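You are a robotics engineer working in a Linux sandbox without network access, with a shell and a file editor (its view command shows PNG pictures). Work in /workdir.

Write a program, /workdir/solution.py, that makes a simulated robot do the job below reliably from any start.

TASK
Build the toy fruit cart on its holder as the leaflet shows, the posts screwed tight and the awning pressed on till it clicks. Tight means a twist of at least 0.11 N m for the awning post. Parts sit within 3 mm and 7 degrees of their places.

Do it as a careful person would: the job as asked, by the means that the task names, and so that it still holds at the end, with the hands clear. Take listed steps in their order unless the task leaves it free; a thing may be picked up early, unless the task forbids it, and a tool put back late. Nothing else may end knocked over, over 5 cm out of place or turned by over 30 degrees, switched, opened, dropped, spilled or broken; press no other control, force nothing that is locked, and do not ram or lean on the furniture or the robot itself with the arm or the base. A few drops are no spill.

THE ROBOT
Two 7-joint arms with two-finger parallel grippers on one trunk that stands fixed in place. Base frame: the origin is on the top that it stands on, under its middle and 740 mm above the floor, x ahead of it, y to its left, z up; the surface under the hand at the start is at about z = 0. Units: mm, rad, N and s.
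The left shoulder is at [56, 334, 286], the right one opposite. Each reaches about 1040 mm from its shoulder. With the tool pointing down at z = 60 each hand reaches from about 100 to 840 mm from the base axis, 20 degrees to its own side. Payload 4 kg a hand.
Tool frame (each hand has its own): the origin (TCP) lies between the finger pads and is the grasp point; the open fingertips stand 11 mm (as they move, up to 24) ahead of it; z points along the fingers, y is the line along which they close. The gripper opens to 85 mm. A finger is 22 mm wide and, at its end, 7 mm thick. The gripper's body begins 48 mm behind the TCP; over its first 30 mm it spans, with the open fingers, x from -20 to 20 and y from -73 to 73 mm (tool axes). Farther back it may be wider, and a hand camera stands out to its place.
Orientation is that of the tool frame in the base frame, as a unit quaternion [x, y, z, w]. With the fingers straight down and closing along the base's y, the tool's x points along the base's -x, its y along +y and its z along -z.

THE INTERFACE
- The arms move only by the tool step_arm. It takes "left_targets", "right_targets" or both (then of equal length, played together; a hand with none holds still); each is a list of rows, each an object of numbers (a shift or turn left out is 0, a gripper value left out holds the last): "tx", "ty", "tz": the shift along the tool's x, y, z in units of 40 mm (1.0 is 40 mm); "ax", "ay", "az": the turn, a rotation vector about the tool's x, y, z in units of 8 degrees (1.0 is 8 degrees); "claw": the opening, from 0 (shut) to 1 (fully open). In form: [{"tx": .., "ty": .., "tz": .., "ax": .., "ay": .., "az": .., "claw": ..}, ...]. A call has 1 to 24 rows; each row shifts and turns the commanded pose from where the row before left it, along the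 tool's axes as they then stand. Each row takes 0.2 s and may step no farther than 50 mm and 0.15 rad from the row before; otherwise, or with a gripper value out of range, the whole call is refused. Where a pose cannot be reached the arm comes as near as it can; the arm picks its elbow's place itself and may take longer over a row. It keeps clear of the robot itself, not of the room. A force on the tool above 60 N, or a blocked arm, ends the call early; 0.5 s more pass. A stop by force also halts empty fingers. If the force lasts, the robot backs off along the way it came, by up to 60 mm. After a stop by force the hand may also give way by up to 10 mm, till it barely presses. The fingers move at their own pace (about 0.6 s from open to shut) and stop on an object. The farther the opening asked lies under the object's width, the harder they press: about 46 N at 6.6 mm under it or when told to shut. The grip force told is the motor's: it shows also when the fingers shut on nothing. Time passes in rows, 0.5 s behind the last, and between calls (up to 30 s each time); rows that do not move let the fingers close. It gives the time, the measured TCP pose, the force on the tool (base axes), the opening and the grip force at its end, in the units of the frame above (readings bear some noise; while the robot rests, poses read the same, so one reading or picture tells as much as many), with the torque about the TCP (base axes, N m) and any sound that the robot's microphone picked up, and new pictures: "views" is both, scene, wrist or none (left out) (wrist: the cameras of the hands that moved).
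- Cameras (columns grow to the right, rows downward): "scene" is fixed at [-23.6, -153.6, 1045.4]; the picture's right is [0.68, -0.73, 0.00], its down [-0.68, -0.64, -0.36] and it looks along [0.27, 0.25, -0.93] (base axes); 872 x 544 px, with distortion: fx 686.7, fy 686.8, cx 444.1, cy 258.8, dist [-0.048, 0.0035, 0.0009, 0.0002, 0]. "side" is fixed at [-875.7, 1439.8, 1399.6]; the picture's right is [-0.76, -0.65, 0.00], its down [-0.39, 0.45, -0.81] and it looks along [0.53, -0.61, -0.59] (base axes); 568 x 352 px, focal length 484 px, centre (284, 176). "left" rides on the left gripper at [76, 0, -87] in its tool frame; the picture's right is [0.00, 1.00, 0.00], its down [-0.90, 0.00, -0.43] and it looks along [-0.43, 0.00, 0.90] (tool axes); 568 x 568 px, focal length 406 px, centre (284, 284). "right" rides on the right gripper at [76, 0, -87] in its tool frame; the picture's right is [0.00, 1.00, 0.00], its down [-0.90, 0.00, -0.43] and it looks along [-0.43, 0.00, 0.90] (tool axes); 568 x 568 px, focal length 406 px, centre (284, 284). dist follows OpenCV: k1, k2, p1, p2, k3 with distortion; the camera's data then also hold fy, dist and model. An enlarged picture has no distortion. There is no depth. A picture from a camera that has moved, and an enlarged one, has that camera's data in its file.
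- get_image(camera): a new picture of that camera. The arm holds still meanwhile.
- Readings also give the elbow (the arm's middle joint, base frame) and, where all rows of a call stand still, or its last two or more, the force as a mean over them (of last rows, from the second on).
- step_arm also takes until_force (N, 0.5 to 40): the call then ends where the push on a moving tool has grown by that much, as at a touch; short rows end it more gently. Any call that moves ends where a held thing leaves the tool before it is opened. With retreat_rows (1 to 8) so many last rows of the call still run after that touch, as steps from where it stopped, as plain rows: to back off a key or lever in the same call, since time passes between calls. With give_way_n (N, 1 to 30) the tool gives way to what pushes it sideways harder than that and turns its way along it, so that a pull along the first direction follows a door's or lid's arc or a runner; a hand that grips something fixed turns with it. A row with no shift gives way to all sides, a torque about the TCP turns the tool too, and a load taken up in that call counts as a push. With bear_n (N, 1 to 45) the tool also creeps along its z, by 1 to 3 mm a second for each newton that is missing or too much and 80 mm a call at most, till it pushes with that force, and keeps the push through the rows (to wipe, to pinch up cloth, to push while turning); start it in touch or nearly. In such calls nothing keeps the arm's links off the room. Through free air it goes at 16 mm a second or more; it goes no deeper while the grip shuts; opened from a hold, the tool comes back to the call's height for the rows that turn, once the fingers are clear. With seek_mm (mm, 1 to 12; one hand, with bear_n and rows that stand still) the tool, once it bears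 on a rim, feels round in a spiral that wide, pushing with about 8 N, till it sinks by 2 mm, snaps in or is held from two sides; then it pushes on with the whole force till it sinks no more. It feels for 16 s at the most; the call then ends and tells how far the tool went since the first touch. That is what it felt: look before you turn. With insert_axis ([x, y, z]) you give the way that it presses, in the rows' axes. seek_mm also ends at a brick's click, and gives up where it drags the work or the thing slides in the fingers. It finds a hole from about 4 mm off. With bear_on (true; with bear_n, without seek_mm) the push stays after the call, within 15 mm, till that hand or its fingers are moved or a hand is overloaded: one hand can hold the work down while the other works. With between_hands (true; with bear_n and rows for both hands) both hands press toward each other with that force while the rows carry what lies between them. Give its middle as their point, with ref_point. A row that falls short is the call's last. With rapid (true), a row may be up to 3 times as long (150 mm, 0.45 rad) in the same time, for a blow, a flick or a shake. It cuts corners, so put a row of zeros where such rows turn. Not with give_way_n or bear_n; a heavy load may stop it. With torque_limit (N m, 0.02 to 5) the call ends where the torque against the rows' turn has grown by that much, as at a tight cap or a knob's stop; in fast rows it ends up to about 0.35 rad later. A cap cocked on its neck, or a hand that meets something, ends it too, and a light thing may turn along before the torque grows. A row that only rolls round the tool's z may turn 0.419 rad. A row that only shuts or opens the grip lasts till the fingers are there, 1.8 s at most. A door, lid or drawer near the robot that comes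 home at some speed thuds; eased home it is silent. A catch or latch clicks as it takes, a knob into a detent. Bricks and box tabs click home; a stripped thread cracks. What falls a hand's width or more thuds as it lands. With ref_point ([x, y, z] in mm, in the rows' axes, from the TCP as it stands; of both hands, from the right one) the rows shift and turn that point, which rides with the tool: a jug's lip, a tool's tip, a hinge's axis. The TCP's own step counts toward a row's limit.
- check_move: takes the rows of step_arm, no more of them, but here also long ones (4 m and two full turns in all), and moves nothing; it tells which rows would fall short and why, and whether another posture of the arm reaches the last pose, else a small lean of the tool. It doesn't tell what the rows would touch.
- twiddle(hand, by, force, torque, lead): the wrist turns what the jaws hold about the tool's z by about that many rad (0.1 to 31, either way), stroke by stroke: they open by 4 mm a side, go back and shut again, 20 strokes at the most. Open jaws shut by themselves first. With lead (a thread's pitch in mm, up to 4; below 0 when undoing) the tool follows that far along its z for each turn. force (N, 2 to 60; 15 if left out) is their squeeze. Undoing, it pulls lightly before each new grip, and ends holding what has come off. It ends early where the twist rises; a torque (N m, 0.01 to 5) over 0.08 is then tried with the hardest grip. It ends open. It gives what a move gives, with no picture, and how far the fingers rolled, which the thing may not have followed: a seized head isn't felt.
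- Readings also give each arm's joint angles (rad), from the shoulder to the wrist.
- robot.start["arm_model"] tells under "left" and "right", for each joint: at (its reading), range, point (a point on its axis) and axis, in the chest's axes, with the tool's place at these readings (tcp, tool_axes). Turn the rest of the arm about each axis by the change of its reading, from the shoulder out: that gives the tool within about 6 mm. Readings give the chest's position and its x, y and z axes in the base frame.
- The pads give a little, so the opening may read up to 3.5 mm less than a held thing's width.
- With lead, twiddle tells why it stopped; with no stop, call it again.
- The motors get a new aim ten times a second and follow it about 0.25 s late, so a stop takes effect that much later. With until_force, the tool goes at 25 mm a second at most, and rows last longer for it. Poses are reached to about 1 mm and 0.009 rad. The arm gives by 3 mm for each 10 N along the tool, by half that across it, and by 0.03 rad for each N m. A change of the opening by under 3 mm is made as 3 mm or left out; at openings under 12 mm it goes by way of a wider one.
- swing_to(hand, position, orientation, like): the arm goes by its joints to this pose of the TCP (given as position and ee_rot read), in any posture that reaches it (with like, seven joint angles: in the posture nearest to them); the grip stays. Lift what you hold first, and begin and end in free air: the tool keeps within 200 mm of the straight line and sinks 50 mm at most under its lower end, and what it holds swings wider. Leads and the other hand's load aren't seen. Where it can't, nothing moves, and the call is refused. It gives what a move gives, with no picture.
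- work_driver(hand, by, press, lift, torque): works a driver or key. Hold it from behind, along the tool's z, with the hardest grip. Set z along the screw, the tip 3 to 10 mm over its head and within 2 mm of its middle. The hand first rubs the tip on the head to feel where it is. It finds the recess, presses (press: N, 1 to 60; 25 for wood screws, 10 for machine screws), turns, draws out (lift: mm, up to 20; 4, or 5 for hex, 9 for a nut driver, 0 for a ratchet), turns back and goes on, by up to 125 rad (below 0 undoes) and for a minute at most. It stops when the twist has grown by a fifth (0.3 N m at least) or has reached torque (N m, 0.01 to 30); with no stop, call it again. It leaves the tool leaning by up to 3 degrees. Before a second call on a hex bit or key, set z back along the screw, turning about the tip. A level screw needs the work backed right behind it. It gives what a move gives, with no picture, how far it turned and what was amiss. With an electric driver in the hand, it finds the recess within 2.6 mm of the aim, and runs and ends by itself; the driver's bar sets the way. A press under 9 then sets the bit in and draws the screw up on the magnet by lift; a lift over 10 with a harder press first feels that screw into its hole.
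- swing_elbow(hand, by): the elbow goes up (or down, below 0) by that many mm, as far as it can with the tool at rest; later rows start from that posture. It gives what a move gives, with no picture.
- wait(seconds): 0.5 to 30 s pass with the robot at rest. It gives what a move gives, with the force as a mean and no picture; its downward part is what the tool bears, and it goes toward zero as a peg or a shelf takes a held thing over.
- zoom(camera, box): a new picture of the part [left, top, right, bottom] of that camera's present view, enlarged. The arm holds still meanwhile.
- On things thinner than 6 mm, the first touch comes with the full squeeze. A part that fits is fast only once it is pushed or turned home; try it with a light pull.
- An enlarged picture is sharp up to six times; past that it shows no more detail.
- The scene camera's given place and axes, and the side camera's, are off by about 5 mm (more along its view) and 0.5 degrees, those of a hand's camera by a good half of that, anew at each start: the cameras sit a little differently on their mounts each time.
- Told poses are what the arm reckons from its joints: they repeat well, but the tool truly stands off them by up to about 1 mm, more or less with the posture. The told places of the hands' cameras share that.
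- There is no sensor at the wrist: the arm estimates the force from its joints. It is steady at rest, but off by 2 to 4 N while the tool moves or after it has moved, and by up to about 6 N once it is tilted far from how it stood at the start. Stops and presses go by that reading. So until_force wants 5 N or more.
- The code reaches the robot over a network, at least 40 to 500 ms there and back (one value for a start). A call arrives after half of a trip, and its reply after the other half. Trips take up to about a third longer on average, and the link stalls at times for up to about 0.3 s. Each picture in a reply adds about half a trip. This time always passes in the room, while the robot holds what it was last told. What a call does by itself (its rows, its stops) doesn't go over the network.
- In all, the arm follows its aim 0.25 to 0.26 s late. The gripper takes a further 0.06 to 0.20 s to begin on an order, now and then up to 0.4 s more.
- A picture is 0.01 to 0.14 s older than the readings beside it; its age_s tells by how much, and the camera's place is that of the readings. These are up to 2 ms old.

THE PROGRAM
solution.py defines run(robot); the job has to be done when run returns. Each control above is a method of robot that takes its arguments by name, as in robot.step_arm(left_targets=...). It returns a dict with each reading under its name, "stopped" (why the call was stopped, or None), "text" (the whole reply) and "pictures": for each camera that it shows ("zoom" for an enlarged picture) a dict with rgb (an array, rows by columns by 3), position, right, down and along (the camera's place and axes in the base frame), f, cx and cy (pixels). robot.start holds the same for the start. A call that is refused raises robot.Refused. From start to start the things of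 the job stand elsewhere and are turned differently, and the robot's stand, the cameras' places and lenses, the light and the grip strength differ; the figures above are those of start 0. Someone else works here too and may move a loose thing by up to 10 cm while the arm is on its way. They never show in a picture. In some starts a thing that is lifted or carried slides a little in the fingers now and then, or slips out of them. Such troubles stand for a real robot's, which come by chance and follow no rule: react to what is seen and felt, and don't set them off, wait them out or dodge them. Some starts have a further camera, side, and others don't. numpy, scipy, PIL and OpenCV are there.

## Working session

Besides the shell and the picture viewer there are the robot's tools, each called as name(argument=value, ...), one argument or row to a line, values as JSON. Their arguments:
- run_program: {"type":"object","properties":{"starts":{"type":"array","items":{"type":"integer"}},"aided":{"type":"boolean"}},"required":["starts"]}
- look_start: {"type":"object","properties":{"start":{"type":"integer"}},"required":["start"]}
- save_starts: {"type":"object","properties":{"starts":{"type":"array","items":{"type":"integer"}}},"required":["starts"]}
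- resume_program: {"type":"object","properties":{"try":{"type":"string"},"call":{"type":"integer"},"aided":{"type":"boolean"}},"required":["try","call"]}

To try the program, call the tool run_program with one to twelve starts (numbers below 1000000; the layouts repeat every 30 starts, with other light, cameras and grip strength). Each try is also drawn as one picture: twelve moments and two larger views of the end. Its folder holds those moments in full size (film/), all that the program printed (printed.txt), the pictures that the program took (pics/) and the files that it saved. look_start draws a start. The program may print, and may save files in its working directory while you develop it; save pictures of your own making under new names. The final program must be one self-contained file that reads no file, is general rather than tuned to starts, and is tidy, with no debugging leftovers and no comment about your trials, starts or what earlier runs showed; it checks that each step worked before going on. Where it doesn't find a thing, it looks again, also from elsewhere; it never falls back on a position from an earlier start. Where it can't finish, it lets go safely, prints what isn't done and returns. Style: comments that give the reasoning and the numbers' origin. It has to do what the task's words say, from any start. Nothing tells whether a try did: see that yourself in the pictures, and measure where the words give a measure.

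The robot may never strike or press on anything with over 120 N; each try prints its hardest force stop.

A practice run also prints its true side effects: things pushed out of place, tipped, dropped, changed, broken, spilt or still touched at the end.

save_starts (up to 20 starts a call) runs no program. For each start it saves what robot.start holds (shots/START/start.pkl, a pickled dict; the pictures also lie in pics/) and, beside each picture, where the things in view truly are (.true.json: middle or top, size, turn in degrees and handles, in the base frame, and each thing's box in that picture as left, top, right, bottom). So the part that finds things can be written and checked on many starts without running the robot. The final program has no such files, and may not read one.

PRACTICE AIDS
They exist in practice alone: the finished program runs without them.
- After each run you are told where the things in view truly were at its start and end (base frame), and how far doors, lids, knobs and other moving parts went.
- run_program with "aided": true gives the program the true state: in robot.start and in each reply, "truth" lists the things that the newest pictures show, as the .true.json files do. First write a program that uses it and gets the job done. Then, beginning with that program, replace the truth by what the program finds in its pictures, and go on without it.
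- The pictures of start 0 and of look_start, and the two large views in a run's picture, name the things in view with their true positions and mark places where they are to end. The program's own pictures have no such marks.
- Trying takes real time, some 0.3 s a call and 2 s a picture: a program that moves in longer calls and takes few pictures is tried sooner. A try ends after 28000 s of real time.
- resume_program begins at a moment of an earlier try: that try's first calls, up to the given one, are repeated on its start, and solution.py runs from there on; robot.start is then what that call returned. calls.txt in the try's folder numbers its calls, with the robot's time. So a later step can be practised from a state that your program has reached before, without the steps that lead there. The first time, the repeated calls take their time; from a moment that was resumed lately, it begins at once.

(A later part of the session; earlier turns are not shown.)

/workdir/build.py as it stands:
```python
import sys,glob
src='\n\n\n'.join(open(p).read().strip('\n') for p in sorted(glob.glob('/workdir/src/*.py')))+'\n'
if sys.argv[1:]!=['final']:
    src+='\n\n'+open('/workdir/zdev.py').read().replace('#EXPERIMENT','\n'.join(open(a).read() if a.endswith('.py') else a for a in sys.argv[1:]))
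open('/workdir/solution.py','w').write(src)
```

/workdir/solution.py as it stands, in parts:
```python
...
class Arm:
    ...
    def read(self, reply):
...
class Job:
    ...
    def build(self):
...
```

```bash
cd /workdir && cat src/c_vision.py; cat lg.sh
```

```text
# ---------------------------------------------------------------- pictures

# How each colour looks beside the table's brown: ln(red / green), ln(blue / green) and
# ln(brightness), then the spread of the two ratios and that of the brightness.
COLOURS = {"table": (0.0, 0.0, -0.1, 0.045, 0.45), "tan": (0.01, -0.16, -0.07, 0.045, 0.4),
           "card": (0.11, -0.27, -0.1, 0.07, 0.45), "grey": (-0.2, 0.22, -0.15, 0.045, 0.3),
           "white": (-0.16, 0.14, 0.5, 0.045, 0.25), "cream": (-0.08, -0.03, 0.4, 0.045, 0.25),
           "black": (-0.08, 0.09, -1.3, 0.08, 0.35), "blue": (-0.5, 0.66, -0.1, 0.15, 0.55),
           "red": (0.9, 0.08, -0.35, 0.19, 0.55), "yellow": (0.03, -0.95, -0.05, 0.2, 0.55),
           "purple": (0.28, 0.8, -0.3, 0.14, 0.55), "green": (-0.8, -0.55, -0.4, 0.18, 0.55),
           "orange": (0.35, -0.5, 0.0, 0.09, 0.4)}
MIXED_PAINTS = {"steel": ("grey", "white", "cream"), "spokes": ("yellow", "red", "orange"),
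                "crate": ("card", "tan"), "card": ("card", "tan"), "wood": ("table", "tan"),
                "print": ("white", "grey")}


@lru_cache(maxsize=None)
def colours_of(paint, glare=False):
    """1 for each of COLOURS that the paint may show. Cream glares white where the light is on it."""
    shown = ("cream", "white") if glare and paint == "cream" else MIXED_PAINTS.get(paint, (paint,))
    return np.array([colour in shown for colour in COLOURS], np.float32)


class View:
    """A picture with its pinhole camera. `masks` are (shape, pose) of what rides in front of it."""

    def __init__(self, picture, camera, masks=()):
        rgb = np.asarray(picture["rgb"])
        self.f, self.centre = picture["f"], np.array([picture["cx"], picture["cy"]])
        if "dist" in picture:
            cx, cy = self.centre - 0.5
            lens = np.array([[self.f, 0, cx], [0, picture.get("fy", self.f), cy], [0, 0, 1]])
            plain = np.array([[self.f, 0, cx], [0, self.f, cy], [0, 0, 1]])
            rgb = cv2.undistort(rgb, lens, np.asarray(picture["dist"], float), None, plain)
        self.rgb = cv2.GaussianBlur(rgb.astype(np.float32), (0, 0), 0.8)
        self.size = np.array(rgb.shape[1::-1])
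        self.camera, self.masks, self.beside = camera, list(masks), {}
        self.table = self.table_colour()

    def table_colour(self):
        """The table is the one large brown thing, and serves as the white card."""
        pixels = self.rgb[::3, ::3].reshape(-1, 3) + 1
        red, blue = pixels[:, 0] / pixels[:, 1], pixels[:, 2] / pixels[:, 1]
        brown = (red > 1.08) & (red < 1.36) & (blue > 0.72) & (blue < 0.93)
        return np.median(pixels[brown], 0) if brown.mean() > 0.03 else np.array([140.0, 117.0, 96.0])

    def shares(self, rgb):
        """How far each pixel belongs to each of COLOURS, along a new last axis."""
        relative = (rgb / self.table).astype(np.float32)
        red, green, blue = np.moveaxis(np.log(relative + 0.05), -1, 0)[..., None]
        light = np.log(relative.mean(-1, keepdims=True) + 0.01)
        a, b, level, spread, light_spread = np.array(list(COLOURS.values()), np.float32).T
        off = ((red - green - a) ** 2 + (blue - green - b) ** 2) / spread ** 2 + ((light - level) / light_spread) ** 2
        likely = (1 + off / 8) ** -6 * (0.1 / spread) ** 2
        return likely / (likely.sum(-1, keepdims=True) + 3e-4)

    @cached_property
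    def grid(self):
        """Every third pixel's place; the searches work at this size."""
        return np.stack(np.meshgrid(*[np.arange(1.5, length, 3) for length in self.size]), -1)

    @cached_property
    def grid_shares(self):
        return self.shares(self.sample(self.rgb, self.grid))

    def free(self, things):
        """1 for the grid's pixels that neither the masks nor these (shape, pose) cover, else 0."""
        free = np.ones(self.grid.shape[:2], np.float32)
        for shape, pose in self.masks + list(things):
            key = id(shape), pose.tobytes()
            if key not in self.beside:
                far, _ = cast_all([(shape, pose)], self.camera[:3, 3], self.rays(self.grid.reshape(-1, 2)), 1.5)
                self.beside[key] = np.isinf(far).reshape(free.shape)
            free *= self.beside[key]
        return free

    def project(self, points):
        local = carry(inv(self.camera), points)
        return self.centre + self.f * local[..., :2] / np.maximum(local[..., 2:], 1.0)

    def inside(self, pixels, border=0.0):
        return np.all((pixels > border) & (pixels < self.size - border), axis=-1)

    def rays(self, pixels):
        flat = (np.asarray(pixels, float) - self.centre) / self.f
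        return unit(np.concatenate([flat, np.ones_like(flat[..., :1])], -1)) @ self.camera[:3, :3].T

    def on_level(self, pixels, z):
        rays, eye = self.rays(pixels), self.camera[:3, 3]
        return eye + rays * (z - eye[2]) / np.minimum(rays[..., 2:], -1e-3)

    def mm_per_pixel(self, points):
        return norm(points - self.camera[:3, 3], axis=-1) / self.f

    @staticmethod
    def sample(image, pixels):
        """Values at pixel places (the first pixel's middle is at 0.5, 0.5); 0 outside."""
        at = np.clip(pixels - 0.5, -9, 9999).astype(np.float32)
        return cv2.remap(image, at[..., 0], at[..., 1], cv2.INTER_LINEAR)


def cast_all(things, eye, rays, swell=0.0):
    """Distance and paint of the first of some (shape, pose) that each ray meets."""
    far, paint = np.full(len(rays), np.inf), np.full(len(rays), "", "U8")
    for shape, pose in things:
        length, _, met = shape.cast(carry(inv(pose), eye), rays @ pose[:3, :3], swell)
        first = length < far
        far[first], paint[first] = length[first], met[first]
    return far, paint


# ---------------------------------------------------------------- measuring a thing by its edges

def visible_edges(shape, pose, view, others=()):
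    """The model's edge points that the view should show.

    Two rays pass each point, a hair to either side. The edge shows where nothing lies before it
    and the rays meet different paints or different faces. Returns the points (in the shape's
    frame), the edges' normals in the picture, and the paints behind and ahead of each normal."""
    eye = carry(inv(pose), view.camera[:3, 3])
    points, along, face_a, face_b = np.split(shape.edges, 4, axis=1)
    sight = points - eye
    front_a, front_b = (face_a * sight).sum(1) < 0, (face_b * sight).sum(1) < 0
    keep = (front_a != front_b) | ((face_a * face_b).sum(1) < 0.85)
    keep &= view.inside(view.project(carry(pose, points)), 6)
    slant = norm(np.cross(unit(sight), along), axis=1)
    keep &= slant > 0.2                                             # an edge seen end-on has no normal
    points, along, sight, slant = points[keep], along[keep], sight[keep], slant[keep]
    far, aside = norm(sight, axis=1), unit(np.cross(sight, along))
    rays = [unit(sight + side * 0.15 * aside) for side in (-1, 1)]
    (far_a, face_a, paint_a), (far_b, face_b, paint_b) = [shape.cast(eye, ray) for ray in rays]
    far_a, far_b = np.minimum(far_a, 1e4), np.minimum(far_b, 1e4)
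    step = np.abs(((rays[0] * far_a[:, None] - rays[1] * far_b[:, None]) * face_a).sum(1))
    keep = (paint_a != paint_b) | ((paint_a != "") & (((face_a * face_b).sum(1) < 0.85) | (step > 1.0)))
    keep &= (np.maximum(far_a, far_b) > far - 0.5) & (np.abs(np.minimum(far_a, far_b) - far) < 3.2 / slant)
    points, aside, along, far, paint_a, paint_b = [v[keep] for v in (points, aside, along, far, paint_a, paint_b)]

    # Other things hide some of the points, and lend their paint to the background of others.
    world, eye = carry(pose, points), view.camera[:3, 3]
    rays = unit(world - eye)
    hidden = cast_all(view.masks, eye, rays, 1.5)[0] < far
    if others:
        hidden |= cast_all(others, eye, rays, 0.6)[0] < far - 2.5
        behind = cast_all(others, eye, rays)[1]
        paint_a, paint_b = np.where(paint_a == "", behind, paint_a), np.where(paint_b == "", behind, paint_b)
    pixels = view.project(world)
    tangent = unit(view.project(carry(pose, points + 0.1 * along)) - pixels)
    normal = tangent[:, ::-1] * (1, -1)
    normal *= np.sign(((view.project(carry(pose, points + 0.1 * aside)) - pixels) * normal).sum(1))[:, None]
    return [v[~hidden] for v in (points, normal, paint_a, paint_b)]


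class Edges:
    """A model's edges, each paired with the best edge across it in the picture, within `reach` mm.

    An edge in the picture is a peak of the colour's slope. It is the better the more the colours
    to its sides are the expected paints, and the nearer it lies."""

    def __init__(self, shape, pose, view, others, reach):
        self.view = view
        self.points, self.normal, paint_a, paint_b = visible_edges(shape, pose, view, others)
        self.outline = paint_a != paint_b
        world = carry(pose, self.points)
        self.scale, self.found = view.mm_per_pixel(world), view.project(world)
        self.expected, self.weight = self.found, np.zeros(len(world))
        if not len(world):
            return
        reach = max(reach / np.median(self.scale), 2.0)
        steps = np.arange(-math.ceil(reach) - 2.5, math.ceil(reach) + 3, 0.5)
        rgb = view.sample(view.rgb, self.found[:, None] + steps[:, None] * self.normal[:, None])
        slope = norm(rgb[:, 5:-3] - rgb[:, 3:-5], axis=2)
        shares = view.shares(rgb)
        is_a, is_b = [np.einsum("nlc,nc->nl", shares, np.array([colours_of(p, True) for p in paints]))
                      for paints in (paint_a, paint_b)]
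        behind = np.where(paint_a[:, None] == "", 1 - is_b, is_a)[:, :-8]
        ahead = np.where(paint_b[:, None] == "", 1 - is_a, is_b)[:, 8:]
        worth = (slope / (slope + 6) * (0.15 + 0.85 * behind) * (0.15 + 0.85 * ahead))[:, 1:-1]
        worth *= (slope[:, 1:-1] >= slope[:, :-2]) & (slope[:, 1:-1] > slope[:, 2:])
        rows, best = np.arange(len(world)), (worth * np.exp(-0.5 * (steps[5:-5] / reach) ** 2)).argmax(1)
        before, peak, after = [slope[rows, best + k] for k in range(3)]
        fine = np.clip(0.25 * (after - before) / np.maximum(2 * peak - before - after, 1e-3), -0.25, 0.25)
        self.found = self.found + (steps[5 + best] + fine)[:, None] * self.normal
        self.worth = (worth * np.where(self.outline, 1.0, 0.5)[:, None]).astype(np.float32)
        self.weight = self.worth[rows, best]

    def votes(self, place, trials):
        """How well the picture supports each row of `trials`, where place(row) is the model's pose."""
        if not len(self.points):
            return 0.0
        slopes = [((self.view.project(carry(place(0.1 * step), self.points)) - self.expected) * self.normal).sum(1) / 0.1
                  for step in np.eye(6)]
        slack = max(1, round(2 / np.median(self.scale)))        # a millimetre, in the half pixels of `worth`
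        worth = cv2.blur(cv2.dilate(self.worth, np.ones((1, 2 * slack + 1))), (2 * slack + 1, 1))
        worth[:, [0, -1]] = 0
        columns = np.clip(2 * trials @ slopes + worth.shape[1] / 2, 0, worth.shape[1] - 1).astype(int)
        return worth[np.arange(len(worth)), columns].sum(1)

    def misses(self, pose):
        """By how many mm each edge of the model at this pose misses its partner."""
        return ((self.view.project(carry(pose, self.points)) - self.found) * self.normal).sum(1) * self.scale

    def borne_out(self, pose):
        """For each edge of the outline: does the picture show it?"""
        near = np.abs(self.misses(pose)) < np.maximum(0.7, 1.3 * self.scale)
        return (near & (self.weight > 0.2))[self.outline]

    def closeness(self, pose):
        return self.weight * np.exp(-(self.misses(pose) / np.maximum(0.4, 0.7 * self.scale)) ** 2)


def least_squares(residuals, weights, tolerance, sigma, start):
    """Gauss-Newton with a Cauchy loss of this tolerance and a prior of these sigmas about zero."""
    x = np.array(start, float)
    for _ in range(4):
        error = residuals(x)
        slopes = np.stack([(residuals(x + 0.01 * step) - error) / 0.01 for step in np.eye(len(x))], 1)
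        weighted = slopes.T * weights / (1 + (error / tolerance) ** 2)
        information = weighted @ slopes + np.diag(np.asarray(sigma, float) ** -2)
        x -= np.linalg.solve(information, weighted @ error + x / np.square(sigma))
    return x


def edge_weights(sets):
    """Neighbouring edges err alike, so that a view counts as 40 edges that are good to 0.6 pixels, or 0.25 mm."""
    return np.concatenate([edges.weight * 40 / max(edges.weight.sum(), 40) / np.maximum(0.25, 0.6 * edges.scale) ** 2
                           for edges in sets])


class Fit(NamedTuple):
    pose: np.ndarray
    share: float        # of the outline, that the pictures bear out
    score: float        # how closely all edges match: tells a thing from its near twin


def measure(shape, pose, views, others, sigma, reaches, axes=None):
    """Fits a pose to the views.

    `sigma` tells how far the pose may be off, as shifts and turns in `axes` (else the base's axes,
    at the thing's middle). `reaches` are the search widths of the rounds. Where the first is wide, an
    edge is easily taken for its neighbour; so the three loosest ways to move are first tried out in full."""
    axes = shift(*carry(pose, shape.middle)) if axes is None else axes
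    relative, x = inv(axes) @ pose, np.zeros(6)

    def place(x):
        return axes @ twist(x) @ relative

    for number, reach in enumerate(reaches):
        sets = [Edges(shape, place(x), view, others, reach) for view in views]
        if sum(edges.outline.sum() for edges in sets) < 15:
            return Fit(pose, 0.0, 0.0)
        if number == 0 and reach > 4:
            loosest = np.argsort(np.multiply(sigma, np.repeat([1, math.radians(shape.radius / 2)], 3)))[3:]
            trials = np.zeros((21 ** 3, 6))
            trials[:, loosest] = list(product(np.linspace(-1.3, 1.3, 21), repeat=3))
            likely = np.exp(-0.05 * np.square(trials).sum(1))
            x = sigma * trials[np.argmax(likely * sum(edges.votes(place, sigma * trials) for edges in sets))]
        else:
            x = least_squares(lambda x: np.concatenate([edges.misses(place(x)) for edges in sets]),
                              edge_weights(sets), max(0.3, reach / 3), sigma, x)
    return Fit(place(x), np.concatenate([edges.borne_out(place(x)) for edges in sets]).mean(),
               np.concatenate([edges.closeness(place(x)) for edges in sets]).mean())


def calibrate(shape, pose, views, others):
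    """Finds how a hand's camera truly sits, from views of one thing on the table from several sides and heights.

    The mount's error turns with the hand while the thing stays, which tells the two apart.
    Corrects the views' cameras. Returns the correction, in the camera's axes, and the thing's pose."""
    told, x = [view.camera for view in views], np.zeros(12)

    def arrange(x):
        for view, camera in zip(views, told):
            view.camera = camera @ twist(x[:6])
        return pose @ twist(x[6:])

    def misses(x):
        place = arrange(x)
        return np.concatenate([edges.misses(place) for edges in sets])

    # At first each view finds the thing by itself, as they do not agree yet.
    places = [measure(shape, pose, [view], others, (14, 14, 10, 0.3, 0.3, 1), (22, 3, 1.5, 1)).pose for view in views]
    for reach in (3, 2, 1):
        sets = [Edges(shape, place, view, others, reach) for view, place in zip(views, places)]
        for tolerance in (reach, reach / 3):
            x = least_squares(misses, edge_weights(sets), tolerance, (3, 3, 5, 0.3, 0.3, 0.3, 20, 20, 0.1, 0.03, 0.03, 10), x)
        places = [arrange(x)] * len(views)
    return twist(x[:6]), arrange(x)


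def lettering(view, pose):
    """How much fine white print shows on the holder's plate at -x, where it should say "< HANDLE"."""
    plate = np.stack(np.meshgrid(np.arange(-95, -42, 0.5), np.arange(-19, 19, 0.5), [4.0]), -1)[:, :, 0]
    pale = view.sample(view.rgb, view.project(carry(pose, plate))).min(-1)
    return cv2.morphologyEx(pale, cv2.MORPH_TOPHAT, np.ones((9, 9))).mean()


# ---------------------------------------------------------------- searching the table

def resting(shape):
    """The pose in which a shape rests on the table, its middle over the origin."""
    return shift(-shape.middle[0], -shape.middle[1], -shape.corners[:, 2].min())


def probes(shape, pose):
    """Points just under the painted skin with their paints, and points on the table round its foot."""
    step = max(2.0, shape.radius / 25)
    line = np.arange(-shape.radius - 7 * step, shape.radius + 7 * step, step)
    grid = np.stack(np.meshgrid(line, line, [0.0]), -1).reshape(-1, 3)
    middle, pick = carry(pose, shape.middle), np.random.default_rng(0).permutation
    inner, paints, foot = [], [], []
    for way, count in (((0.6, 0, 1), 20), ((-0.6, 0, 1), 20), ((0, 0.6, 1), 20), ((0, -0.6, 1), 20), ((0, 0, 1), 50)):
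        eye = middle + 1e4 * np.array(way)
        rays = unit(grid + middle - eye)
        far, paint = cast_all([(shape, pose)], eye, rays)
        hit = pick(np.flatnonzero(~np.isin(paint, ("", "steel", "crate"))))
        points = eye + rays[hit] * (far[hit, None] + 1.5)
        inner.append(points[:count])
        paints.append(paint[hit[:count]])
        foot.append(points[points[:, 2] < 50])
    beside = cKDTree(grid[np.isfinite(far), :2]).query(grid[:, :2])[0] > 2.5 * step
    close = cKDTree(np.vstack(foot)[:, :2]).query(grid[:, :2])[0] < 5 * step
    return np.vstack(inner), np.concatenate(paints), pick(grid[beside & close])[:60]


class Search:
    """Rates places for a shape in one resting pose: its paints should show on it and not around it."""

    def __init__(self, shape, rest, views, frees):
        self.rest, self.views, self.frees = rest, views, frees
        self.inner, self.paints, self.outer = probes(shape, rest)
        corners = carry(rest, shape.corners)
        self.extremes = 0.75 * corners[(corners @ np.array([(1, 1, 0), (1, -1, 0), (-1, 1, 0), (-1, -1, 0)]).T).argmax(0)]
        names, counts = np.unique(self.paints, return_counts=True)
        self.main = names[counts.argmax()]
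        self.maps = [{name: cv2.GaussianBlur(view.grid_shares @ colours_of(name) * free, (0, 0), 0.7) for name in names}
                     for view, free in zip(views, frees)]

    @staticmethod
    def spread(points, places):
        """The points as they would lie for each row of x, y, yaw."""
        cos, sin = np.cos(np.radians(places[:, 2:])), np.sin(np.radians(places[:, 2:]))
        x, y, z = points.T
        return np.stack([places[:, :1] + cos * x - sin * y, places[:, 1:2] + sin * x + cos * y, z + 0 * cos], -1)

    def rate(self, places):
        """A rating up to 1 for each view and each place."""
        world, ratings = self.spread(np.vstack([self.inner, self.outer]), places), []
        for view, maps, free in zip(self.views, self.maps, self.frees):
            inner, outer = np.split(view.project(world) / 3, [len(self.inner)], axis=1)
            right = sum(view.sample(image, inner[:, self.paints == name]).sum(1) for name, image in maps.items())
            wrong = view.sample(free, inner).sum(1) - right
            ratings.append((right - 0.7 * wrong) / len(self.inner) - 0.7 * view.sample(maps[self.main], outer).mean(1))
        return np.array(ratings)

    def total(self, places):
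        """A view in which something unknown stands before the thing must not outvote the others."""
        return np.maximum(self.rate(places), 0).sum(0)

    def best(self, allowed, count, yaws, cell):
        """The best few poses with their ratings, among those whose every point allowed(points) lets through."""
        level = self.inner[:, 2].mean()
        seeds = np.vstack([view.on_level(view.grid[maps[self.main] > 0.5], level)
                           for view, maps in zip(self.views, self.maps)])
        cells = np.unique((seeds[allowed(seeds), :2] / cell).round(), axis=0)
        cells = np.unique(np.vstack([cells + step for step in ((0, 0), (1, 0), (-1, 0), (0, 1), (0, -1))]), axis=0)
        places = np.vstack([np.c_[cells * cell, np.full(len(cells), yaw)] for yaw in yaws])
        places = places[allowed(self.spread(self.extremes, places)).all(1)]
        if not len(places):
            return []
        total = np.concatenate([self.total(rows) for rows in np.array_split(places, 1 + len(places) // 2000)])
        moves, found = np.array(list(product(range(-2, 3), repeat=3))), []
        while len(found) < count and total.max() > 0.1:
            place = places[total.argmax()]
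            total[norm(places[:, :2] - place[:2], axis=1) < 2.5 * cell] = 0
            for fine in (0.4, 0.15):
                rows = place + moves * fine * (cell, cell, 15)
                place = rows[self.total(rows).argmax()]
            found.append((shift(*place[:2]) @ turn(z=place[2]) @ self.rest, self.rate(place[None])[:, 0]))
        return found


def colour_rating(shape, views, others):
    """A function that rates points in space: 1 where all views show the shape's colours, -1 where none does.

    A view has no say where a known thing may hide the point, or may be what shows that colour."""
    paints = {solid.paint for solid in shape.solids} - {"steel"}
    colours = np.max([colours_of(paint, True) for paint in paints], 0)
    alike = [(other, pose) for other, pose in others
             if any(colours @ colours_of(solid.paint) for solid in other.solids if solid.paint != "steel")]
    maps = []
    for view in views:
        shown = view.grid_shares @ colours * view.free(alike)
        maps.append(cv2.GaussianBlur(shown - (1 - shown) * view.free(others), (0, 0), 0.8))
    return lambda points: np.mean([view.sample(image, view.project(points) / 3) for view, image in zip(views, maps)], 0)


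def lump_of(shape, rate, near):
    """The middle of the thickest lump of well rated space within 160 mm of `near`, or None."""
    line = np.arange(-160, 161, 4)
    cells = np.stack(np.meshgrid(near[0] + line, near[1] + line, np.arange(2, 190, 4)), -1).reshape(len(line), -1, 3)
    lump = cells[rate(cells) > 0.6]
    if len(lump) < 10:
        return None
    tree = cKDTree(lump)
    middle = lump[::5][tree.query_ball_point(lump[::5], 20, return_length=True).argmax()]
    for _ in range(3):
        middle = lump[tree.query_ball_point(middle, 1.2 * shape.radius)].mean(0)
    return middle


def tumbled(shape, views, others, near):
    """Fits for a thing that lies any way up, on anything.

    Seen from several sides, its colours mark out a lump in space. Of all turns, those are kept
    with which the shape stays within that lump; the edges then decide between them."""
    rate, random = colour_rating(shape, views, others), np.random.default_rng(0)
    middle = lump_of(shape, rate, near)
    if middle is None:
        return []
    skin = random.permutation(0.94 * (shape.skin - shape.middle))[:120]

    def worth(turns, places):
        return rate((skin @ turns.swapaxes(-1, -2) + places[..., None, :]).reshape(-1, len(skin), 3)).mean(1)

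    # Many guesses climb side by side, by ever smaller random steps, and the worse ones drop out.
    turns, places = Rotation.random(4000, random_state=0).as_matrix(), np.tile(middle, (4000, 1))
    for count, size in ((120, 1), (80, 0.8), (60, 0.6), (40, 0.45), (30, 0.3), (20, 0.2), (10, 0.15), (5, 0.1)):
        best = np.argsort(-worth(turns, places))[:count]
        nudges = Rotation.from_rotvec(random.normal(0, 0.2 * size, (count * 100, 3))).as_matrix()
        turns = nudges.reshape(count, 100, 3, 3) @ turns[best, None]
        places = places[best, None] + random.normal(0, size * (2 + shape.radius / 12), (count, 100, 3))
        best = np.arange(count), worth(turns, places).reshape(count, 100).argmax(1)
        turns, places = turns[best], places[best]
    pose = shift(*places[0])
    pose[:3, :3] = turns[0]
    return [measure(shape, pose @ flip @ shift(*-shape.middle), views, others, (5, 5, 5, 8, 8, 8), (4, 4, 3, 2, 1))
            for flip in (turn(), turn(x=180), turn(y=180), turn(z=180), turn(z=90))]
#!/bin/bash
# lg.sh run from-call [to-call]
awk -v a="$2" -v b="${3:-99999}" '/^#/{n=substr($1,2)+0} n>=a && n<=b' runs/$1/log.txt | sed 's/step_arm //; s/{.views.: .wrist.}/V/; s/stopped in row/row/; s/until_force/uf/; s/ (left hand)//; s/ (right hand)//' | if [ -z "$M" ]; then sed 's/ M\[[^]]*\]//'; else cat; fi | cut -c1-${W:-170}
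```

```bash
cd /workdir
python3 build.py && python3 -c "import ast;ast.parse(open('solution.py').read())" && ls runs | tail -5
```

```text
020_start2
020_start9
021_start2
022_start11
022_start2
```

run_program(
  starts=[2,11],
)

```text
start 2: the program crashed; ended at 1552 s after 389 calls; force stops 0; side effects: none; picture: runs/023_start2/film.png
truly, at the start (base frame, mm): cart chassis middle [207.0, 241.0, 21.0], turned 76.0 degrees; wheel set middle [335.0, 215.0, 25.0], turned -50.0 degrees; wheel set middle [320.0, 361.0, 25.0], turned -65.0 degrees; pull handle middle [251.0, -96.0, 8.0], turned -160.0 degrees; cart deck middle [441.0, 9.0, 5.0], turned -82.0 degrees; purple fruit punnet middle [539.0, -305.0, 15.0], turned -78.0 degrees; orange fruit punnet middle [171.0, -1.0, 15.0], turned 112.0 degrees; green fruit punnet middle [381.0, -412.0, 15.0], turned -176.0 degrees; fruit sign middle [453.0, 189.0, 25.0], turned -100.0 degrees; awning post middle [307.0, -300.0, 55.0], turned -94.0 degrees; awning post middle [374.0, -287.0, 55.0], turned -62.0 degrees; striped awning middle [566.0, -177.0, 18.0], turned -15.0 degrees; leaflet middle [615.0, 126.0, 133.0], turned -89.0 degrees; sign rest middle [453.0, 189.0, 7.0], turned -100.0 degrees; wheel rest middle [425.0, 330.0, 15.0], turned -90.0 degrees
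truly, at the end (base frame, mm): cart chassis middle [345.0, 30.0, 37.0], turned -89.0 degrees; wheel set middle [344.0, 80.0, 30.0], turned 92.0 degrees; wheel set middle [347.0, -20.0, 30.0], turned -88.0 degrees; pull handle middle [342.0, 143.0, 28.0], turned -88.0 degrees; cart deck middle [345.0, 30.0, 42.0], turned -89.0 degrees; purple fruit punnet middle [344.0, 74.0, 57.0], turned 91.0 degrees; orange fruit punnet middle [346.0, 30.0, 57.0], turned -88.0 degrees; green fruit punnet middle [347.0, -14.0, 57.0], turned -89.0 degrees; fruit sign middle [453.0, 189.0, 25.0], turned -100.0 degrees; awning post middle [347.0, -50.0, 97.0], turned -3.0 degrees; awning post middle [343.0, 110.0, 97.0], turned -144.0 degrees; striped awning middle [345.0, 30.0, 147.0], turned 91.0 degrees
EXC Trouble('too much went wrong')
Traceback (most recent call last):
  File "solution.py", line 1827, in run
    open('log.txt','w').write('\n'.join(_LOG)+'\n'); _pk.dump(_REC,open('rec.pkl','wb')); _pk.dump(_SNAPS,open('snaps.pkl','wb'))
                                                                                          ~~~~~~~~^^^^^^^^^^^^^^^^^^^^^^^^^^^^^^^
_pickle.PicklingError: Can't pickle <class '<run_path>.Hold'>: import of module '<run_path>' failed

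start 11: the program crashed; ended at 1856 s after 488 calls; force stops 0; side effects: none; picture: runs/023_start11/film.png
truly, at the start (base frame, mm): cart chassis middle [326.0, 308.0, 21.0], turned -99.0 degrees; wheel set middle [182.0, 360.0, 25.0], turned -127.0 degrees; wheel set middle [455.0, 301.0, 26.0], turned -76.0 degrees; pull handle middle [187.0, 13.0, 8.0], turned -28.0 degrees; cart deck middle [465.0, 10.0, 5.0], turned -92.0 degrees; purple fruit punnet middle [570.0, -137.0, 15.0], turned -116.0 degrees; orange fruit punnet middle [399.0, -216.0, 15.0], turned 155.0 degrees; green fruit punnet middle [290.0, -129.0, 15.0], turned -58.0 degrees; fruit sign middle [458.0, 217.0, 25.0], turned -86.0 degrees; awning post middle [304.0, -229.0, 55.0], turned -83.0 degrees; awning post middle [416.0, -280.0, 55.0], turned -57.0 degrees; striped awning middle [560.0, -339.0, 18.0], turned -24.0 degrees; leaflet middle [617.0, 155.0, 133.0], turned -90.0 degrees; sign rest middle [458.0, 217.0, 7.0], turned -86.0 degrees; wheel rest middle [447.0, 336.0, 15.0], turned -76.0 degrees
truly, at the end (base frame, mm): cart chassis middle [345.0, 30.0, 37.0], turned -90.0 degrees; wheel set middle [344.0, -20.0, 30.0], turned 90.0 degrees; wheel set middle [346.0, 80.0, 30.0], turned 90.0 degrees; pull handle middle [346.0, 143.0, 28.0], turned -93.0 degrees; cart deck middle [344.0, 30.0, 42.0], turned 90.0 degrees; purple fruit punnet middle [345.0, 73.0, 57.0], turned 90.0 degrees; orange fruit punnet middle [344.0, 30.0, 57.0], turned -90.0 degrees; green fruit punnet middle [344.0, -14.0, 57.0], turned -91.0 degrees; fruit sign middle [458.0, 217.0, 25.0], turned -86.0 degrees; awning post middle [345.0, 110.0, 97.0], turned 178.0 degrees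; awning post middle [344.0, -50.0, 97.0], turned 37.0 degrees; striped awning middle [345.0, 30.0, 147.0], turned 90.0 degrees; wheel rest middle [447.0, 336.0, 15.0], turned -76.0 degrees; sign rest middle [458.0, 217.0, 7.0], turned -86.0 degrees
EXC Trouble('too much went wrong')
Traceback (most recent call last):
  File "solution.py", line 1827, in run
    open('log.txt','w').write('\n'.join(_LOG)+'\n'); _pk.dump(_REC,open('rec.pkl','wb')); _pk.dump(_SNAPS,open('snaps.pkl','wb'))
                                                                                          ~~~~~~~~^^^^^^^^^^^^^^^^^^^^^^^^^^^^^^^
_pickle.PicklingError: Can't pickle <class '<run_path>.Hold'>: import of module '<run_path>' failed
```

```bash
cd /workdir && grep -n "TROUBLE\|^== " runs/023_start2/log.txt | cut -c1-150 | tail -60; echo; grep -n "TROUBLE" runs/023_start11/log.txt | cut -c1-150; ls -la runs/023_start2
```

```text
205:== insert post 
207:== screw 
222:== fit 6
223:== take post[307.5 -295.6 0.0 y-11.3 t0.0] right lean0 flip0 ((0, 0, 72), 0, 16) o30
230:== aim post right lean0 flip0 ((0, 0, 72), 0, 16) o30
239:== insert post 
241:== screw 
256:== fit 7
257:== take purple[540.5 -299.4 0.0 y102.0 t0.0] right lean0 flip0 ((0, 0, 12.5), 0, 44) o58
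265:== aim purple right lean0 flip0 ((0, 0, 12.5), 0, 44) o58
274:== insert purple 
280:== fit 8
281:== take orange[173.3 -3.0 -0.0 y112.0 t0.0] right lean0 flip0 ((0, 0, 12.5), 0, 44) o58
290:== aim orange right lean0 flip0 ((0, 0, 12.5), 0, 44) o58
299:== insert orange 
314:== fit 9
315:== take green[382.0 -407.2 -0.0 y3.8 t0.0] right lean0 flip0 ((0, 0, 12.5), 0, 44) o58
324:== aim green right lean0 flip0 ((0, 0, 12.5), 0, 44) o58
332:== insert green 
338:== fit 10
339:== take awning[567.5 -181.1 0.0 y165.0 t0.0] right lean0 flip0 ((0, 0, 23), 0, 19.8) o33.8
346:== aim awning right lean0 flip0 ((0, 0, 23), 0, 19.8) o33.8
355:== insert awning 
357:== press 
369:== fit 11
370:== take sign[452.1 192.8 4.0 y80.1 t0.0] right lean0 flip0 ((0, 0, 23), 0, 5) o19
374:== find_again sign[452.1 192.8 4.0 y80.1 t0.0]
375:== find_near sign[452.1 192.8 4.0 y80.1 t0.0] 
400:== find_near sign[452.1 192.8 4.0 y80.1 t0.0] 
401:!! TROUBLE no clear way for the hand
403:== recover
404:== find_again sign[452.1 192.8 4.0 y80.1 t0.0]
405:== find_near sign[452.1 192.8 4.0 y80.1 t0.0] 
431:== find_near sign[452.1 192.8 4.0 y80.1 t0.0] 
432:!! TROUBLE no clear way for the hand
434:== recover
435:== find_again sign[452.1 192.8 4.0 y80.1 t0.0]
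436:== find_near sign[452.1 192.8 4.0 y80.1 t0.0] 
462:== find_near sign[452.1 192.8 4.0 y80.1 t0.0] 
463:!! TROUBLE no clear way for the hand
465:== recover
466:== find_again sign[452.1 192.8 4.0 y80.1 t0.0]
467:== find_near sign[452.1 192.8 4.0 y80.1 t0.0] 
493:== find_near sign[452.1 192.8 4.0 y80.1 t0.0] 
494:!! TROUBLE no clear way for the hand
496:== recover
497:== find_again sign[452.1 192.8 4.0 y80.1 t0.0]
498:== find_near sign[452.1 192.8 4.0 y80.1 t0.0] 
524:== find_near sign[452.1 192.8 4.0 y80.1 t0.0] 
525:!! TROUBLE no clear way for the hand
527:== recover
528:== find_again sign[452.1 192.8 4.0 y80.1 t0.0]
529:== find_near sign[452.1 192.8 4.0 y80.1 t0.0] 
555:== find_near sign[452.1 192.8 4.0 y80.1 t0.0] 
556:!! TROUBLE no clear way for the hand
558:== recover
559:== find_again sign[452.1 192.8 4.0 y80.1 t0.0]
560:== find_near sign[452.1 192.8 4.0 y80.1 t0.0] 
586:== find_near sign[452.1 192.8 4.0 y80.1 t0.0] 
587:!! TROUBLE no clear way for the hand

406:!! TROUBLE no clear way for the hand
467:!! TROUBLE no clear way for the hand
528:!! TROUBLE no clear way for the hand
589:!! TROUBLE no clear way for the hand
650:!! TROUBLE no clear way for the hand
711:!! TROUBLE no clear way for the hand
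772:!! TROUBLE no clear way for the hand
total 144132
drwxr-xr-x  4 agent agent      4096 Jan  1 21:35 .
drwxr-xr-x 42 agent agent      4096 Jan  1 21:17 ..
-rw-r--r--  1 agent agent      8155 Jan  1  1970 calls.txt
drwxr-xr-x  2 agent agent      4096 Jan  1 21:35 film
-rw-r--r--  1 agent agent   1465725 Jan  1  1970 film.png
-rw-r--r--  1 agent agent     62622 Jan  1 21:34 log.txt
drwxr-xr-x  2 agent agent     12288 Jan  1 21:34 pics
-rw-r--r--  1 agent agent       687 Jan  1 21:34 printed.txt
-rw-r--r--  1 agent agent 145922127 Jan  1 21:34 rec.pkl
-rw-r--r--  1 agent agent         0 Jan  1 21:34 snaps.pkl
-rw-r--r--  1 agent agent     93250 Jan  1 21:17 solution.py
```

View /workdir/runs/023_start2/film.png

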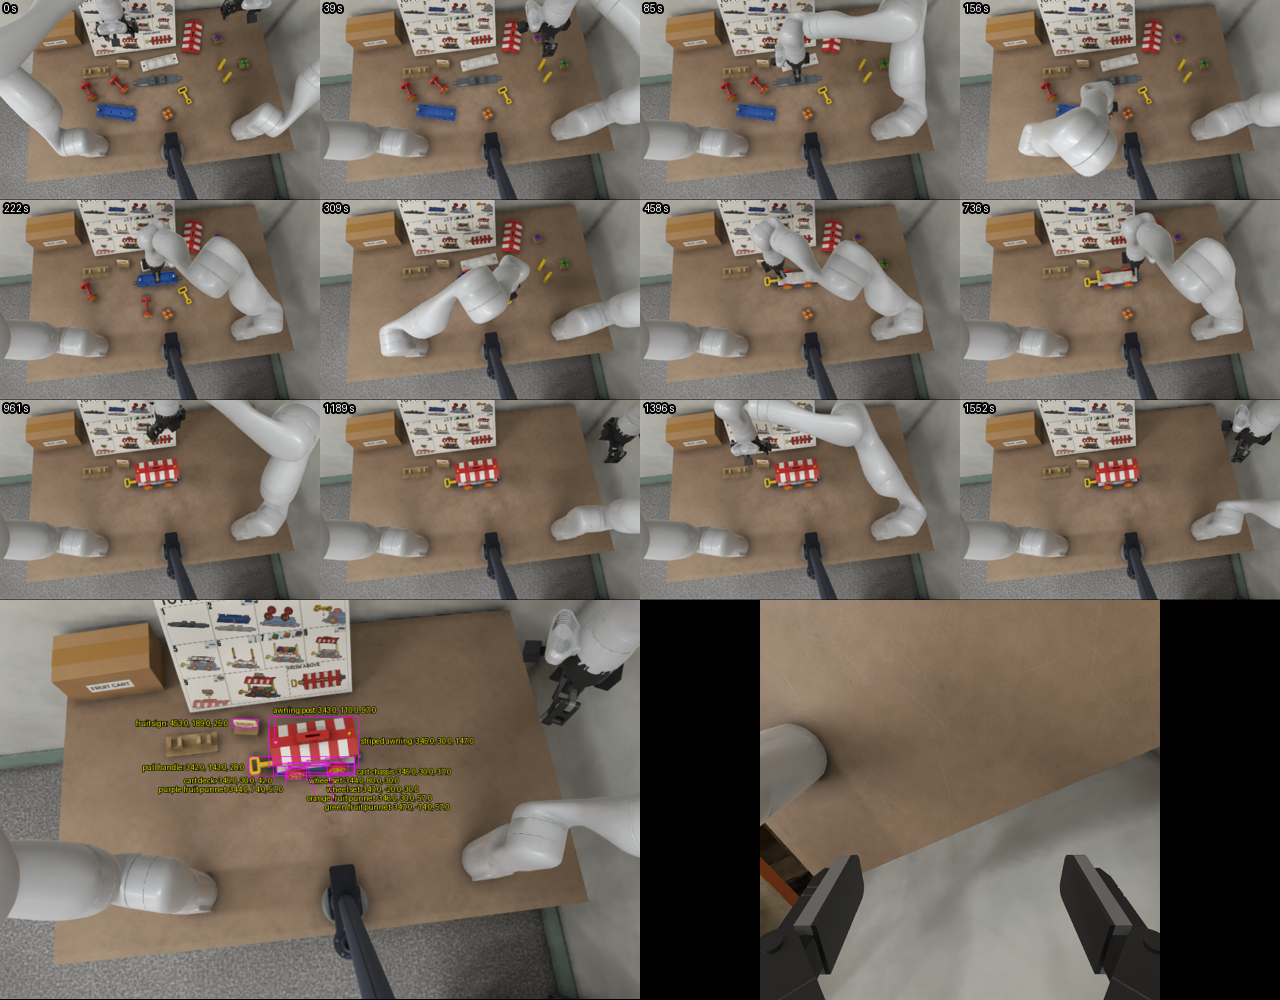

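```bash
cd /workdir && W=230 ./lg.sh 023_start2 198 245; echo ------; grep -n "click" runs/023_start*/log.txt | cut -c1-260
```

```text
#198 right n5  t=818 [345.5 29.7 103.1 y-89.0 t0.6] w43.9 F[0.1 1.3 0.4]  
#199 right n4 V t=820 [345.1 31.2 89.3 y-89.0 t0.6] w43.9 F[-0.1 -0.8 -0.7]  
   see_load orange [346.0 30.8 54.3 y-89.2 t0.5] d[-0.4  -0.05  0.09  0.12 -0.53  0.08] share 0.86 score 0.43 fit51
#200 right n2  t=821 [345.0 31.4 86.0 y-89.0 t0.7] w43.9 F[-0.1 -1.7 -0.9]  
== insert orange 
#201 right n6 {'uf': 6} t=823 [346.0 32.2 82.4 y-89.0 t0.5] w43.9 F[ 0.  -1.1 -0.2] row 5: TOUCH 
#202 right n4 {'uf': 6} t=825 [345.6 31.1 82.3 y-89.0 t0.2] w43.9 F[ 0.7 -1.  -0.2] row 4: TOUCH 
#203 right n2  t=826 [345.6 30.9 85.7 y-89.0 t0.4] w43.9 F[ 0.  -1.1 -0.7]  
#204 right n6 {'uf': 6} t=828 [345.8 31.1 82.3 y-89.0 t0.4] w43.9 F[ 0.6 -0.8  0.4] row 4: TOUCH 
#205 right n4 {'uf': 6} t=830 [346.0 31.2 82.3 y-89.0 t0.2] w43.9 F[ 0.5 -0.7  0.4] row 3: TOUCH 
#206 right n2  t=831 [345.0 30.4 86.0 y-89.0 t0.2] w43.9 F[ 0.8 -0.7 -2. ]  
#207 right n6 {'uf': 6} t=833 [344.4 31.1 82.5 y-89.0 t0.2] w43.9 F[ 1.6 -0.2 -0.1] row 5: TOUCH 
#208 right n4 {'uf': 6} t=835 [344.4 30.6 82.2 y-89.1 t0.2] w43.9 F[ 2.   0.  -0.4] row 3: TOUCH 
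#209 right n2  t=836 [345.4 30.5 85.3 y-88.5 t0.2] w43.9 F[ 0.9 -1.2 -2.6]  
#210 right n6 {'uf': 6} t=839 [345.5 30.2 77.6 y-88.5 t0.4] w43.9 F[ 0.8 -0.3 -0.7] row 6: TOUCH 
#211 right n1  t=841 [345.5 30.2 77.6 y-88.5 t0.4] w47.5 F[ 0.9 -0.3 -1.2]  
#212 right n2  t=842 [345.3 30.2 85.4 y-88.5 t0.2] w47.5 F[ 0.2  0.4 -2.2]  
#213 right n4 V t=844 [345.8 29.5 122.8 y-88.5 t0.2] w47.5 F[0.5 1.3 0.6]  
   sits_right orange [346.5 30.2 42.2 y-88.6 t0.5] d[ 0.21 -0.44 -0.48 -0.45 -0.45  0.46] share 0.95 score 0.54 fit52
== fit 9
== take green[382.0 -407.2 -0.0 y3.8 t0.0] right lean0 flip0 ((0, 0, 12.5), 0, 44) o58
#214 right n24  t=850 [433.1 -239.7 180.1 y115.0 t0.1] w57.6 F[ 2.3  1.3 -0.7]  
#215 right n21 V t=855 [380.1 -407.4 77.3 y3.1 t0.1] w57.6 F[0.2 0.  0.3]  
   sight green [381.9 -411.7 0.8 y3.9 t0.1] d[-0.04 -4.48  0.81 -0.09  0.04  0.15] share 0.97 score 0.58 fit53
   sight green [378.9 -411.5 2.6 y93.6 t5.5] d[-1.67  0.25  1.72 -0.23  5.41 -0.34] share 0.49 score 0.22 fit54
#216 right n1  t=857 [381.8 -411.9 64.4 y4.1 t0.1] w57.6 F[0.6 1.6 0.4]  
#217 right n8 {'uf': 10} t=859 [381.5 -411.9 35.2 y4.1 t0.1] w57.6 F[ 1.5 -0.6  0.6]  
#218 right n1  t=861 [381.8 -411.6 34.6 y4.1 t0.0] w43.9 F[ 1.4 -0.3  0.6]  
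#219 right n5  t=864 [381.9 -411.5 53.4 y4.1 t0.0] w43.9 F[ 1.2 -0.6 -1.7]  
== aim green right lean0 flip0 ((0, 0, 12.5), 0, 44) o58
#220 right n24 V t=870 [402.1 -13.1 125.6 y91.1 t0.3] w43.9 F[ 0.2  0.6 -0.3]  
   see_load green [402.2 -14.1 91.4 y91.2 t0.3] d[ 0.93 -0.22  0.39  0.16  0.27 -0.27] share 0.57 score 0.37 fit55
   see_cart guide [345.7 29.9 16.6 y-88.9 t0.2] d[-0.59 -0.84 -0.03  0.1  -0.45  0.14] share 0.64 score 0.17 fit56
#221 right n6  t=872 [346.7 -12.5 101.5 y91.3 t0.5] w43.9 F[ 2.2 -0.5  0. ]  
#222 right n4 V t=874 [345.5 -14.2 88.9 y90.6 t0.5] w43.9 F[-0.8  0.2  1.5]  
   see_load green [346.2 -14.7 54.2 y90.3 t0.7] d[-0.63 -0.47  0.5   0.08  0.81  0.37] share 0.27 score 0.20 fit57
#223 right n2  t=876 [345.4 -13.7 84.8 y90.6 t0.5] w43.9 F[ 0.1  0.4 -0.1]  
== insert green 
#224 right n6 {'uf': 6} t=878 [346.8 -12.9 76.9 y91.2 t0.4] w43.9 F[ 0.5 -0.4  1.3] row 6: TOUCH 
#225 right n1  t=880 [346.9 -12.9 76.8 y91.2 t0.4] w47.5 F[ 0.7 -0.4  0.8]  
#226 right n2  t=881 [346.5 -13.4 84.8 y91.2 t0.4] w47.5 F[ 0.7  0.4 -0.9]  
#227 right n4 V t=883 [346.5 -13.4 122.7 y91.2 t0.4] w47.5 F[ 1.3  1.  -3. ]  
   sits_right green [347.6 -13.1 41.6 y91.1 t0.9] d[ 1.15  0.83 -0.92  0.72 -0.18  0.07] share 0.77 score 0.42 fit58
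== fit 10
== take awning[567.5 -181.1 0.0 y165.0 t0.0] right lean0 flip0 ((0, 0, 23), 0, 19.8) o33.8
#228 right n21 V t=888 [566.5 -181.3 82.9 y164.9 t0.2] w33.5 F[ 1.9 -1.   0.3]  
   sight awning [566.9 -177.6 0.4 y165.1 t0.1] d[-0.53  3.57  0.4   0.08 -0.08  0.05] share 1.00 score 0.66 fit59
#229 right n1  t=890 [567.2 -177.2 71.2 y165.1 t0.3] w33.5 F[ 1.   0.  -0.2]  
#230 right n6 {'uf': 10} t=892 [567.8 -178.0 47.6 y164.9 t0.5] w33.5 F[ 0.9 -1.1  0.5]  
#231 right n1  t=894 [567.0 -177.9 47.4 y164.9 t0.5] w19.4 F[ 1.2 -1.1  1. ]  
#232 right n5  t=896 [567.4 -177.5 65.7 y164.9 t0.3] w19.4 F[ 0.7  1.6 -1. ]  
== aim awning right lean0 flip0 ((0, 0, 23), 0, 19.8) o33.8
#233 right n24  t=902 [436.1 30.7 312.6 y-89.1 t0.8] w19.4 F[ 0.2 -0.4 -0.3]  
#234 right n5 V t=904 [435.7 30.8 205.3 y-89.0 t0.6] w19.4 F[ 1.1  0.8 -1.2]  
   see_load awning [436.9 29.6 158.4 y-88.9 t0.4] d[-1.35  1.06 -0.12 -0.19  0.13 -0.05] share 0.95 score 0.66 fit60
   see_cart guide [346.0 30.5 16.7 y-88.8 t0.1] d[ 0.47  0.77  0.1  -0.13  0.12  0.1 ] share 0.67 score 0.35 fit61
#235 right n8  t=907 [344.8 32.0 205.3 y-89.1 t0.2] w19.4 F[ 1.5  0.2 -1.3]  
#236 right n4 V t=909 [345.0 31.3 191.4 y-89.1 t0.2] w19.4 F[-0.9 -0.1  0.8]  
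   see_load awning [346.2 29.8 144.3 y-88.9 t0.1] d[ 0.03 -0.01  0.2   0.09  0.04 -0.06] share 0.99 score 0.70 fit62
#237 right n2  t=911 [343.8 31.7 187.5 y-89.1 t0.2] w19.4 F[-0.1 -0.6  1. ]  
== insert awning 
#238 right n8 {'uf': 6} t=914 [344.5 32.1 176.6 y-89.1 t0.3] w19.4 F[0.6 0.1 0.8] row 8: TOUCH 
== press 
#239 right n11 {'uf': 6} t=916 [344.6 32.2 176.6 y-89.1 t0.3] w19.4 F[1.  0.4 0.8] row 5: TOUCH 
#240 right n11 {'uf': 8} t=918 [345.0 31.9 176.6 y-88.8 t0.3] w19.4 F[0.2 1.2 0.2] row 5: TOUCH 
#241 right n11 {'uf': 8} t=920 [344.9 32.2 176.6 y-88.8 t0.3] w19.4 F[-0.2  1.4  0. ] row 5: TOUCH 
#242 right n11 {'uf': 8} t=922 [344.7 32.0 176.6 y-88.8 t0.3] w19.4 F[-0.1  1.9  1. ] row 5: TOUCH 
#243 right n11 {'uf': 8} t=924 [344.8 32.0 176.6 y-88.8 t0.3] w19.4 F[-0.9  1.9  1.1] row 5: TOUCH 
#244 right n11 {'uf': 8} t=926 [345.0 32.8 176.8 y-88.9 t0.2] w19.4 F[-0.6  0.7  0.2] row 5: TOUCH 
#245 right n1  t=927 [344.1 31.9 177.0 y-88.9 t0.0] w19.4 F[ 0.4  1.7 -0.8]  
------
```

```bash
cd /workdir && cat sf.py; cat rp.py; cat d1.py; df -h /workdir | tail -1; du -sh runs
```

```text
# show fits of a run: sf.py run fit fit ...
from dev import *
from rp import replay
run=sys.argv[1]; c=f'/tmp/fits_{run}.pkl'
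G=replay(run); ims=[]
for k in sys.argv[2:]:
    shape,p,views,others=G['_FITS'][int(k.rstrip('f'))]
    if k.endswith('f'): im=bgr(views[0].rgb); draw(im,shape,p,views[0],others); ims.append(im)
    else: ims.append(crop(shape,p,views[0],others,600))
montage(ims,'v/a.png',2 if len(ims)<5 else 3,1 if len(ims)<5 else 0.75,sys.argv[2:])
# offline replay of a run with the solution that made it (or the current one): gives G (its globals) with _FITS
import sys,os,pickle
os.environ['OMP_NUM_THREADS']='1'; os.environ['OPENBLAS_NUM_THREADS']='1'
def replay(run,n=10**6,current=False):
    G={'__name__':'sol'}
    p='/workdir/solution.py' if current else f'/workdir/runs/{run}/solution.py'
    exec(compile(open(p).read(),p,'exec'),G)
    G['REPLAY']=(run,n); G['SAVE']=False; G['QUIET']=True
    class Refused(Exception): pass
    class End(BaseException): pass
    class R:
        def __getattr__(s,n):
            def f(**k): raise End()
            return f
    r=R(); r.Refused=Refused
    try: G['run'](r)
    except End: pass
    return G
import os; os.environ['OMP_NUM_THREADS']='1'; os.environ['OPENBLAS_NUM_THREADS']='1'
import sys,pickle,traceback,numpy as np
def job_at(run,n=10**6,current=False):
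    """replays; returns globals, the job and the frames of the exception"""
    G={'__name__':'sol'}
    p='/workdir/solution.py' if current else f'/workdir/runs/{run}/solution.py'
    exec(compile(open(p).read(),p,'exec'),G)
    class End(BaseException): pass
    class R:
        class Refused(Exception): pass
        def __getattr__(s,n):
            def f(**k): raise End()
            return f
    G['QUIET']=True
    rb=G['_Robot'](R(),pickle.load(open(f'/workdir/runs/{run}/rec.pkl','rb'))[:n+1]); job=G['Job'](rb); fr={}
    try: job.build()
    except BaseException as e:
        fr={f.f_code.co_name:f.f_locals for f,_ in traceback.walk_tb(e.__traceback__)}
    return G,job,fr
/dev/vda        252G  4.0G   78G   5% /
2.3G	runs
```

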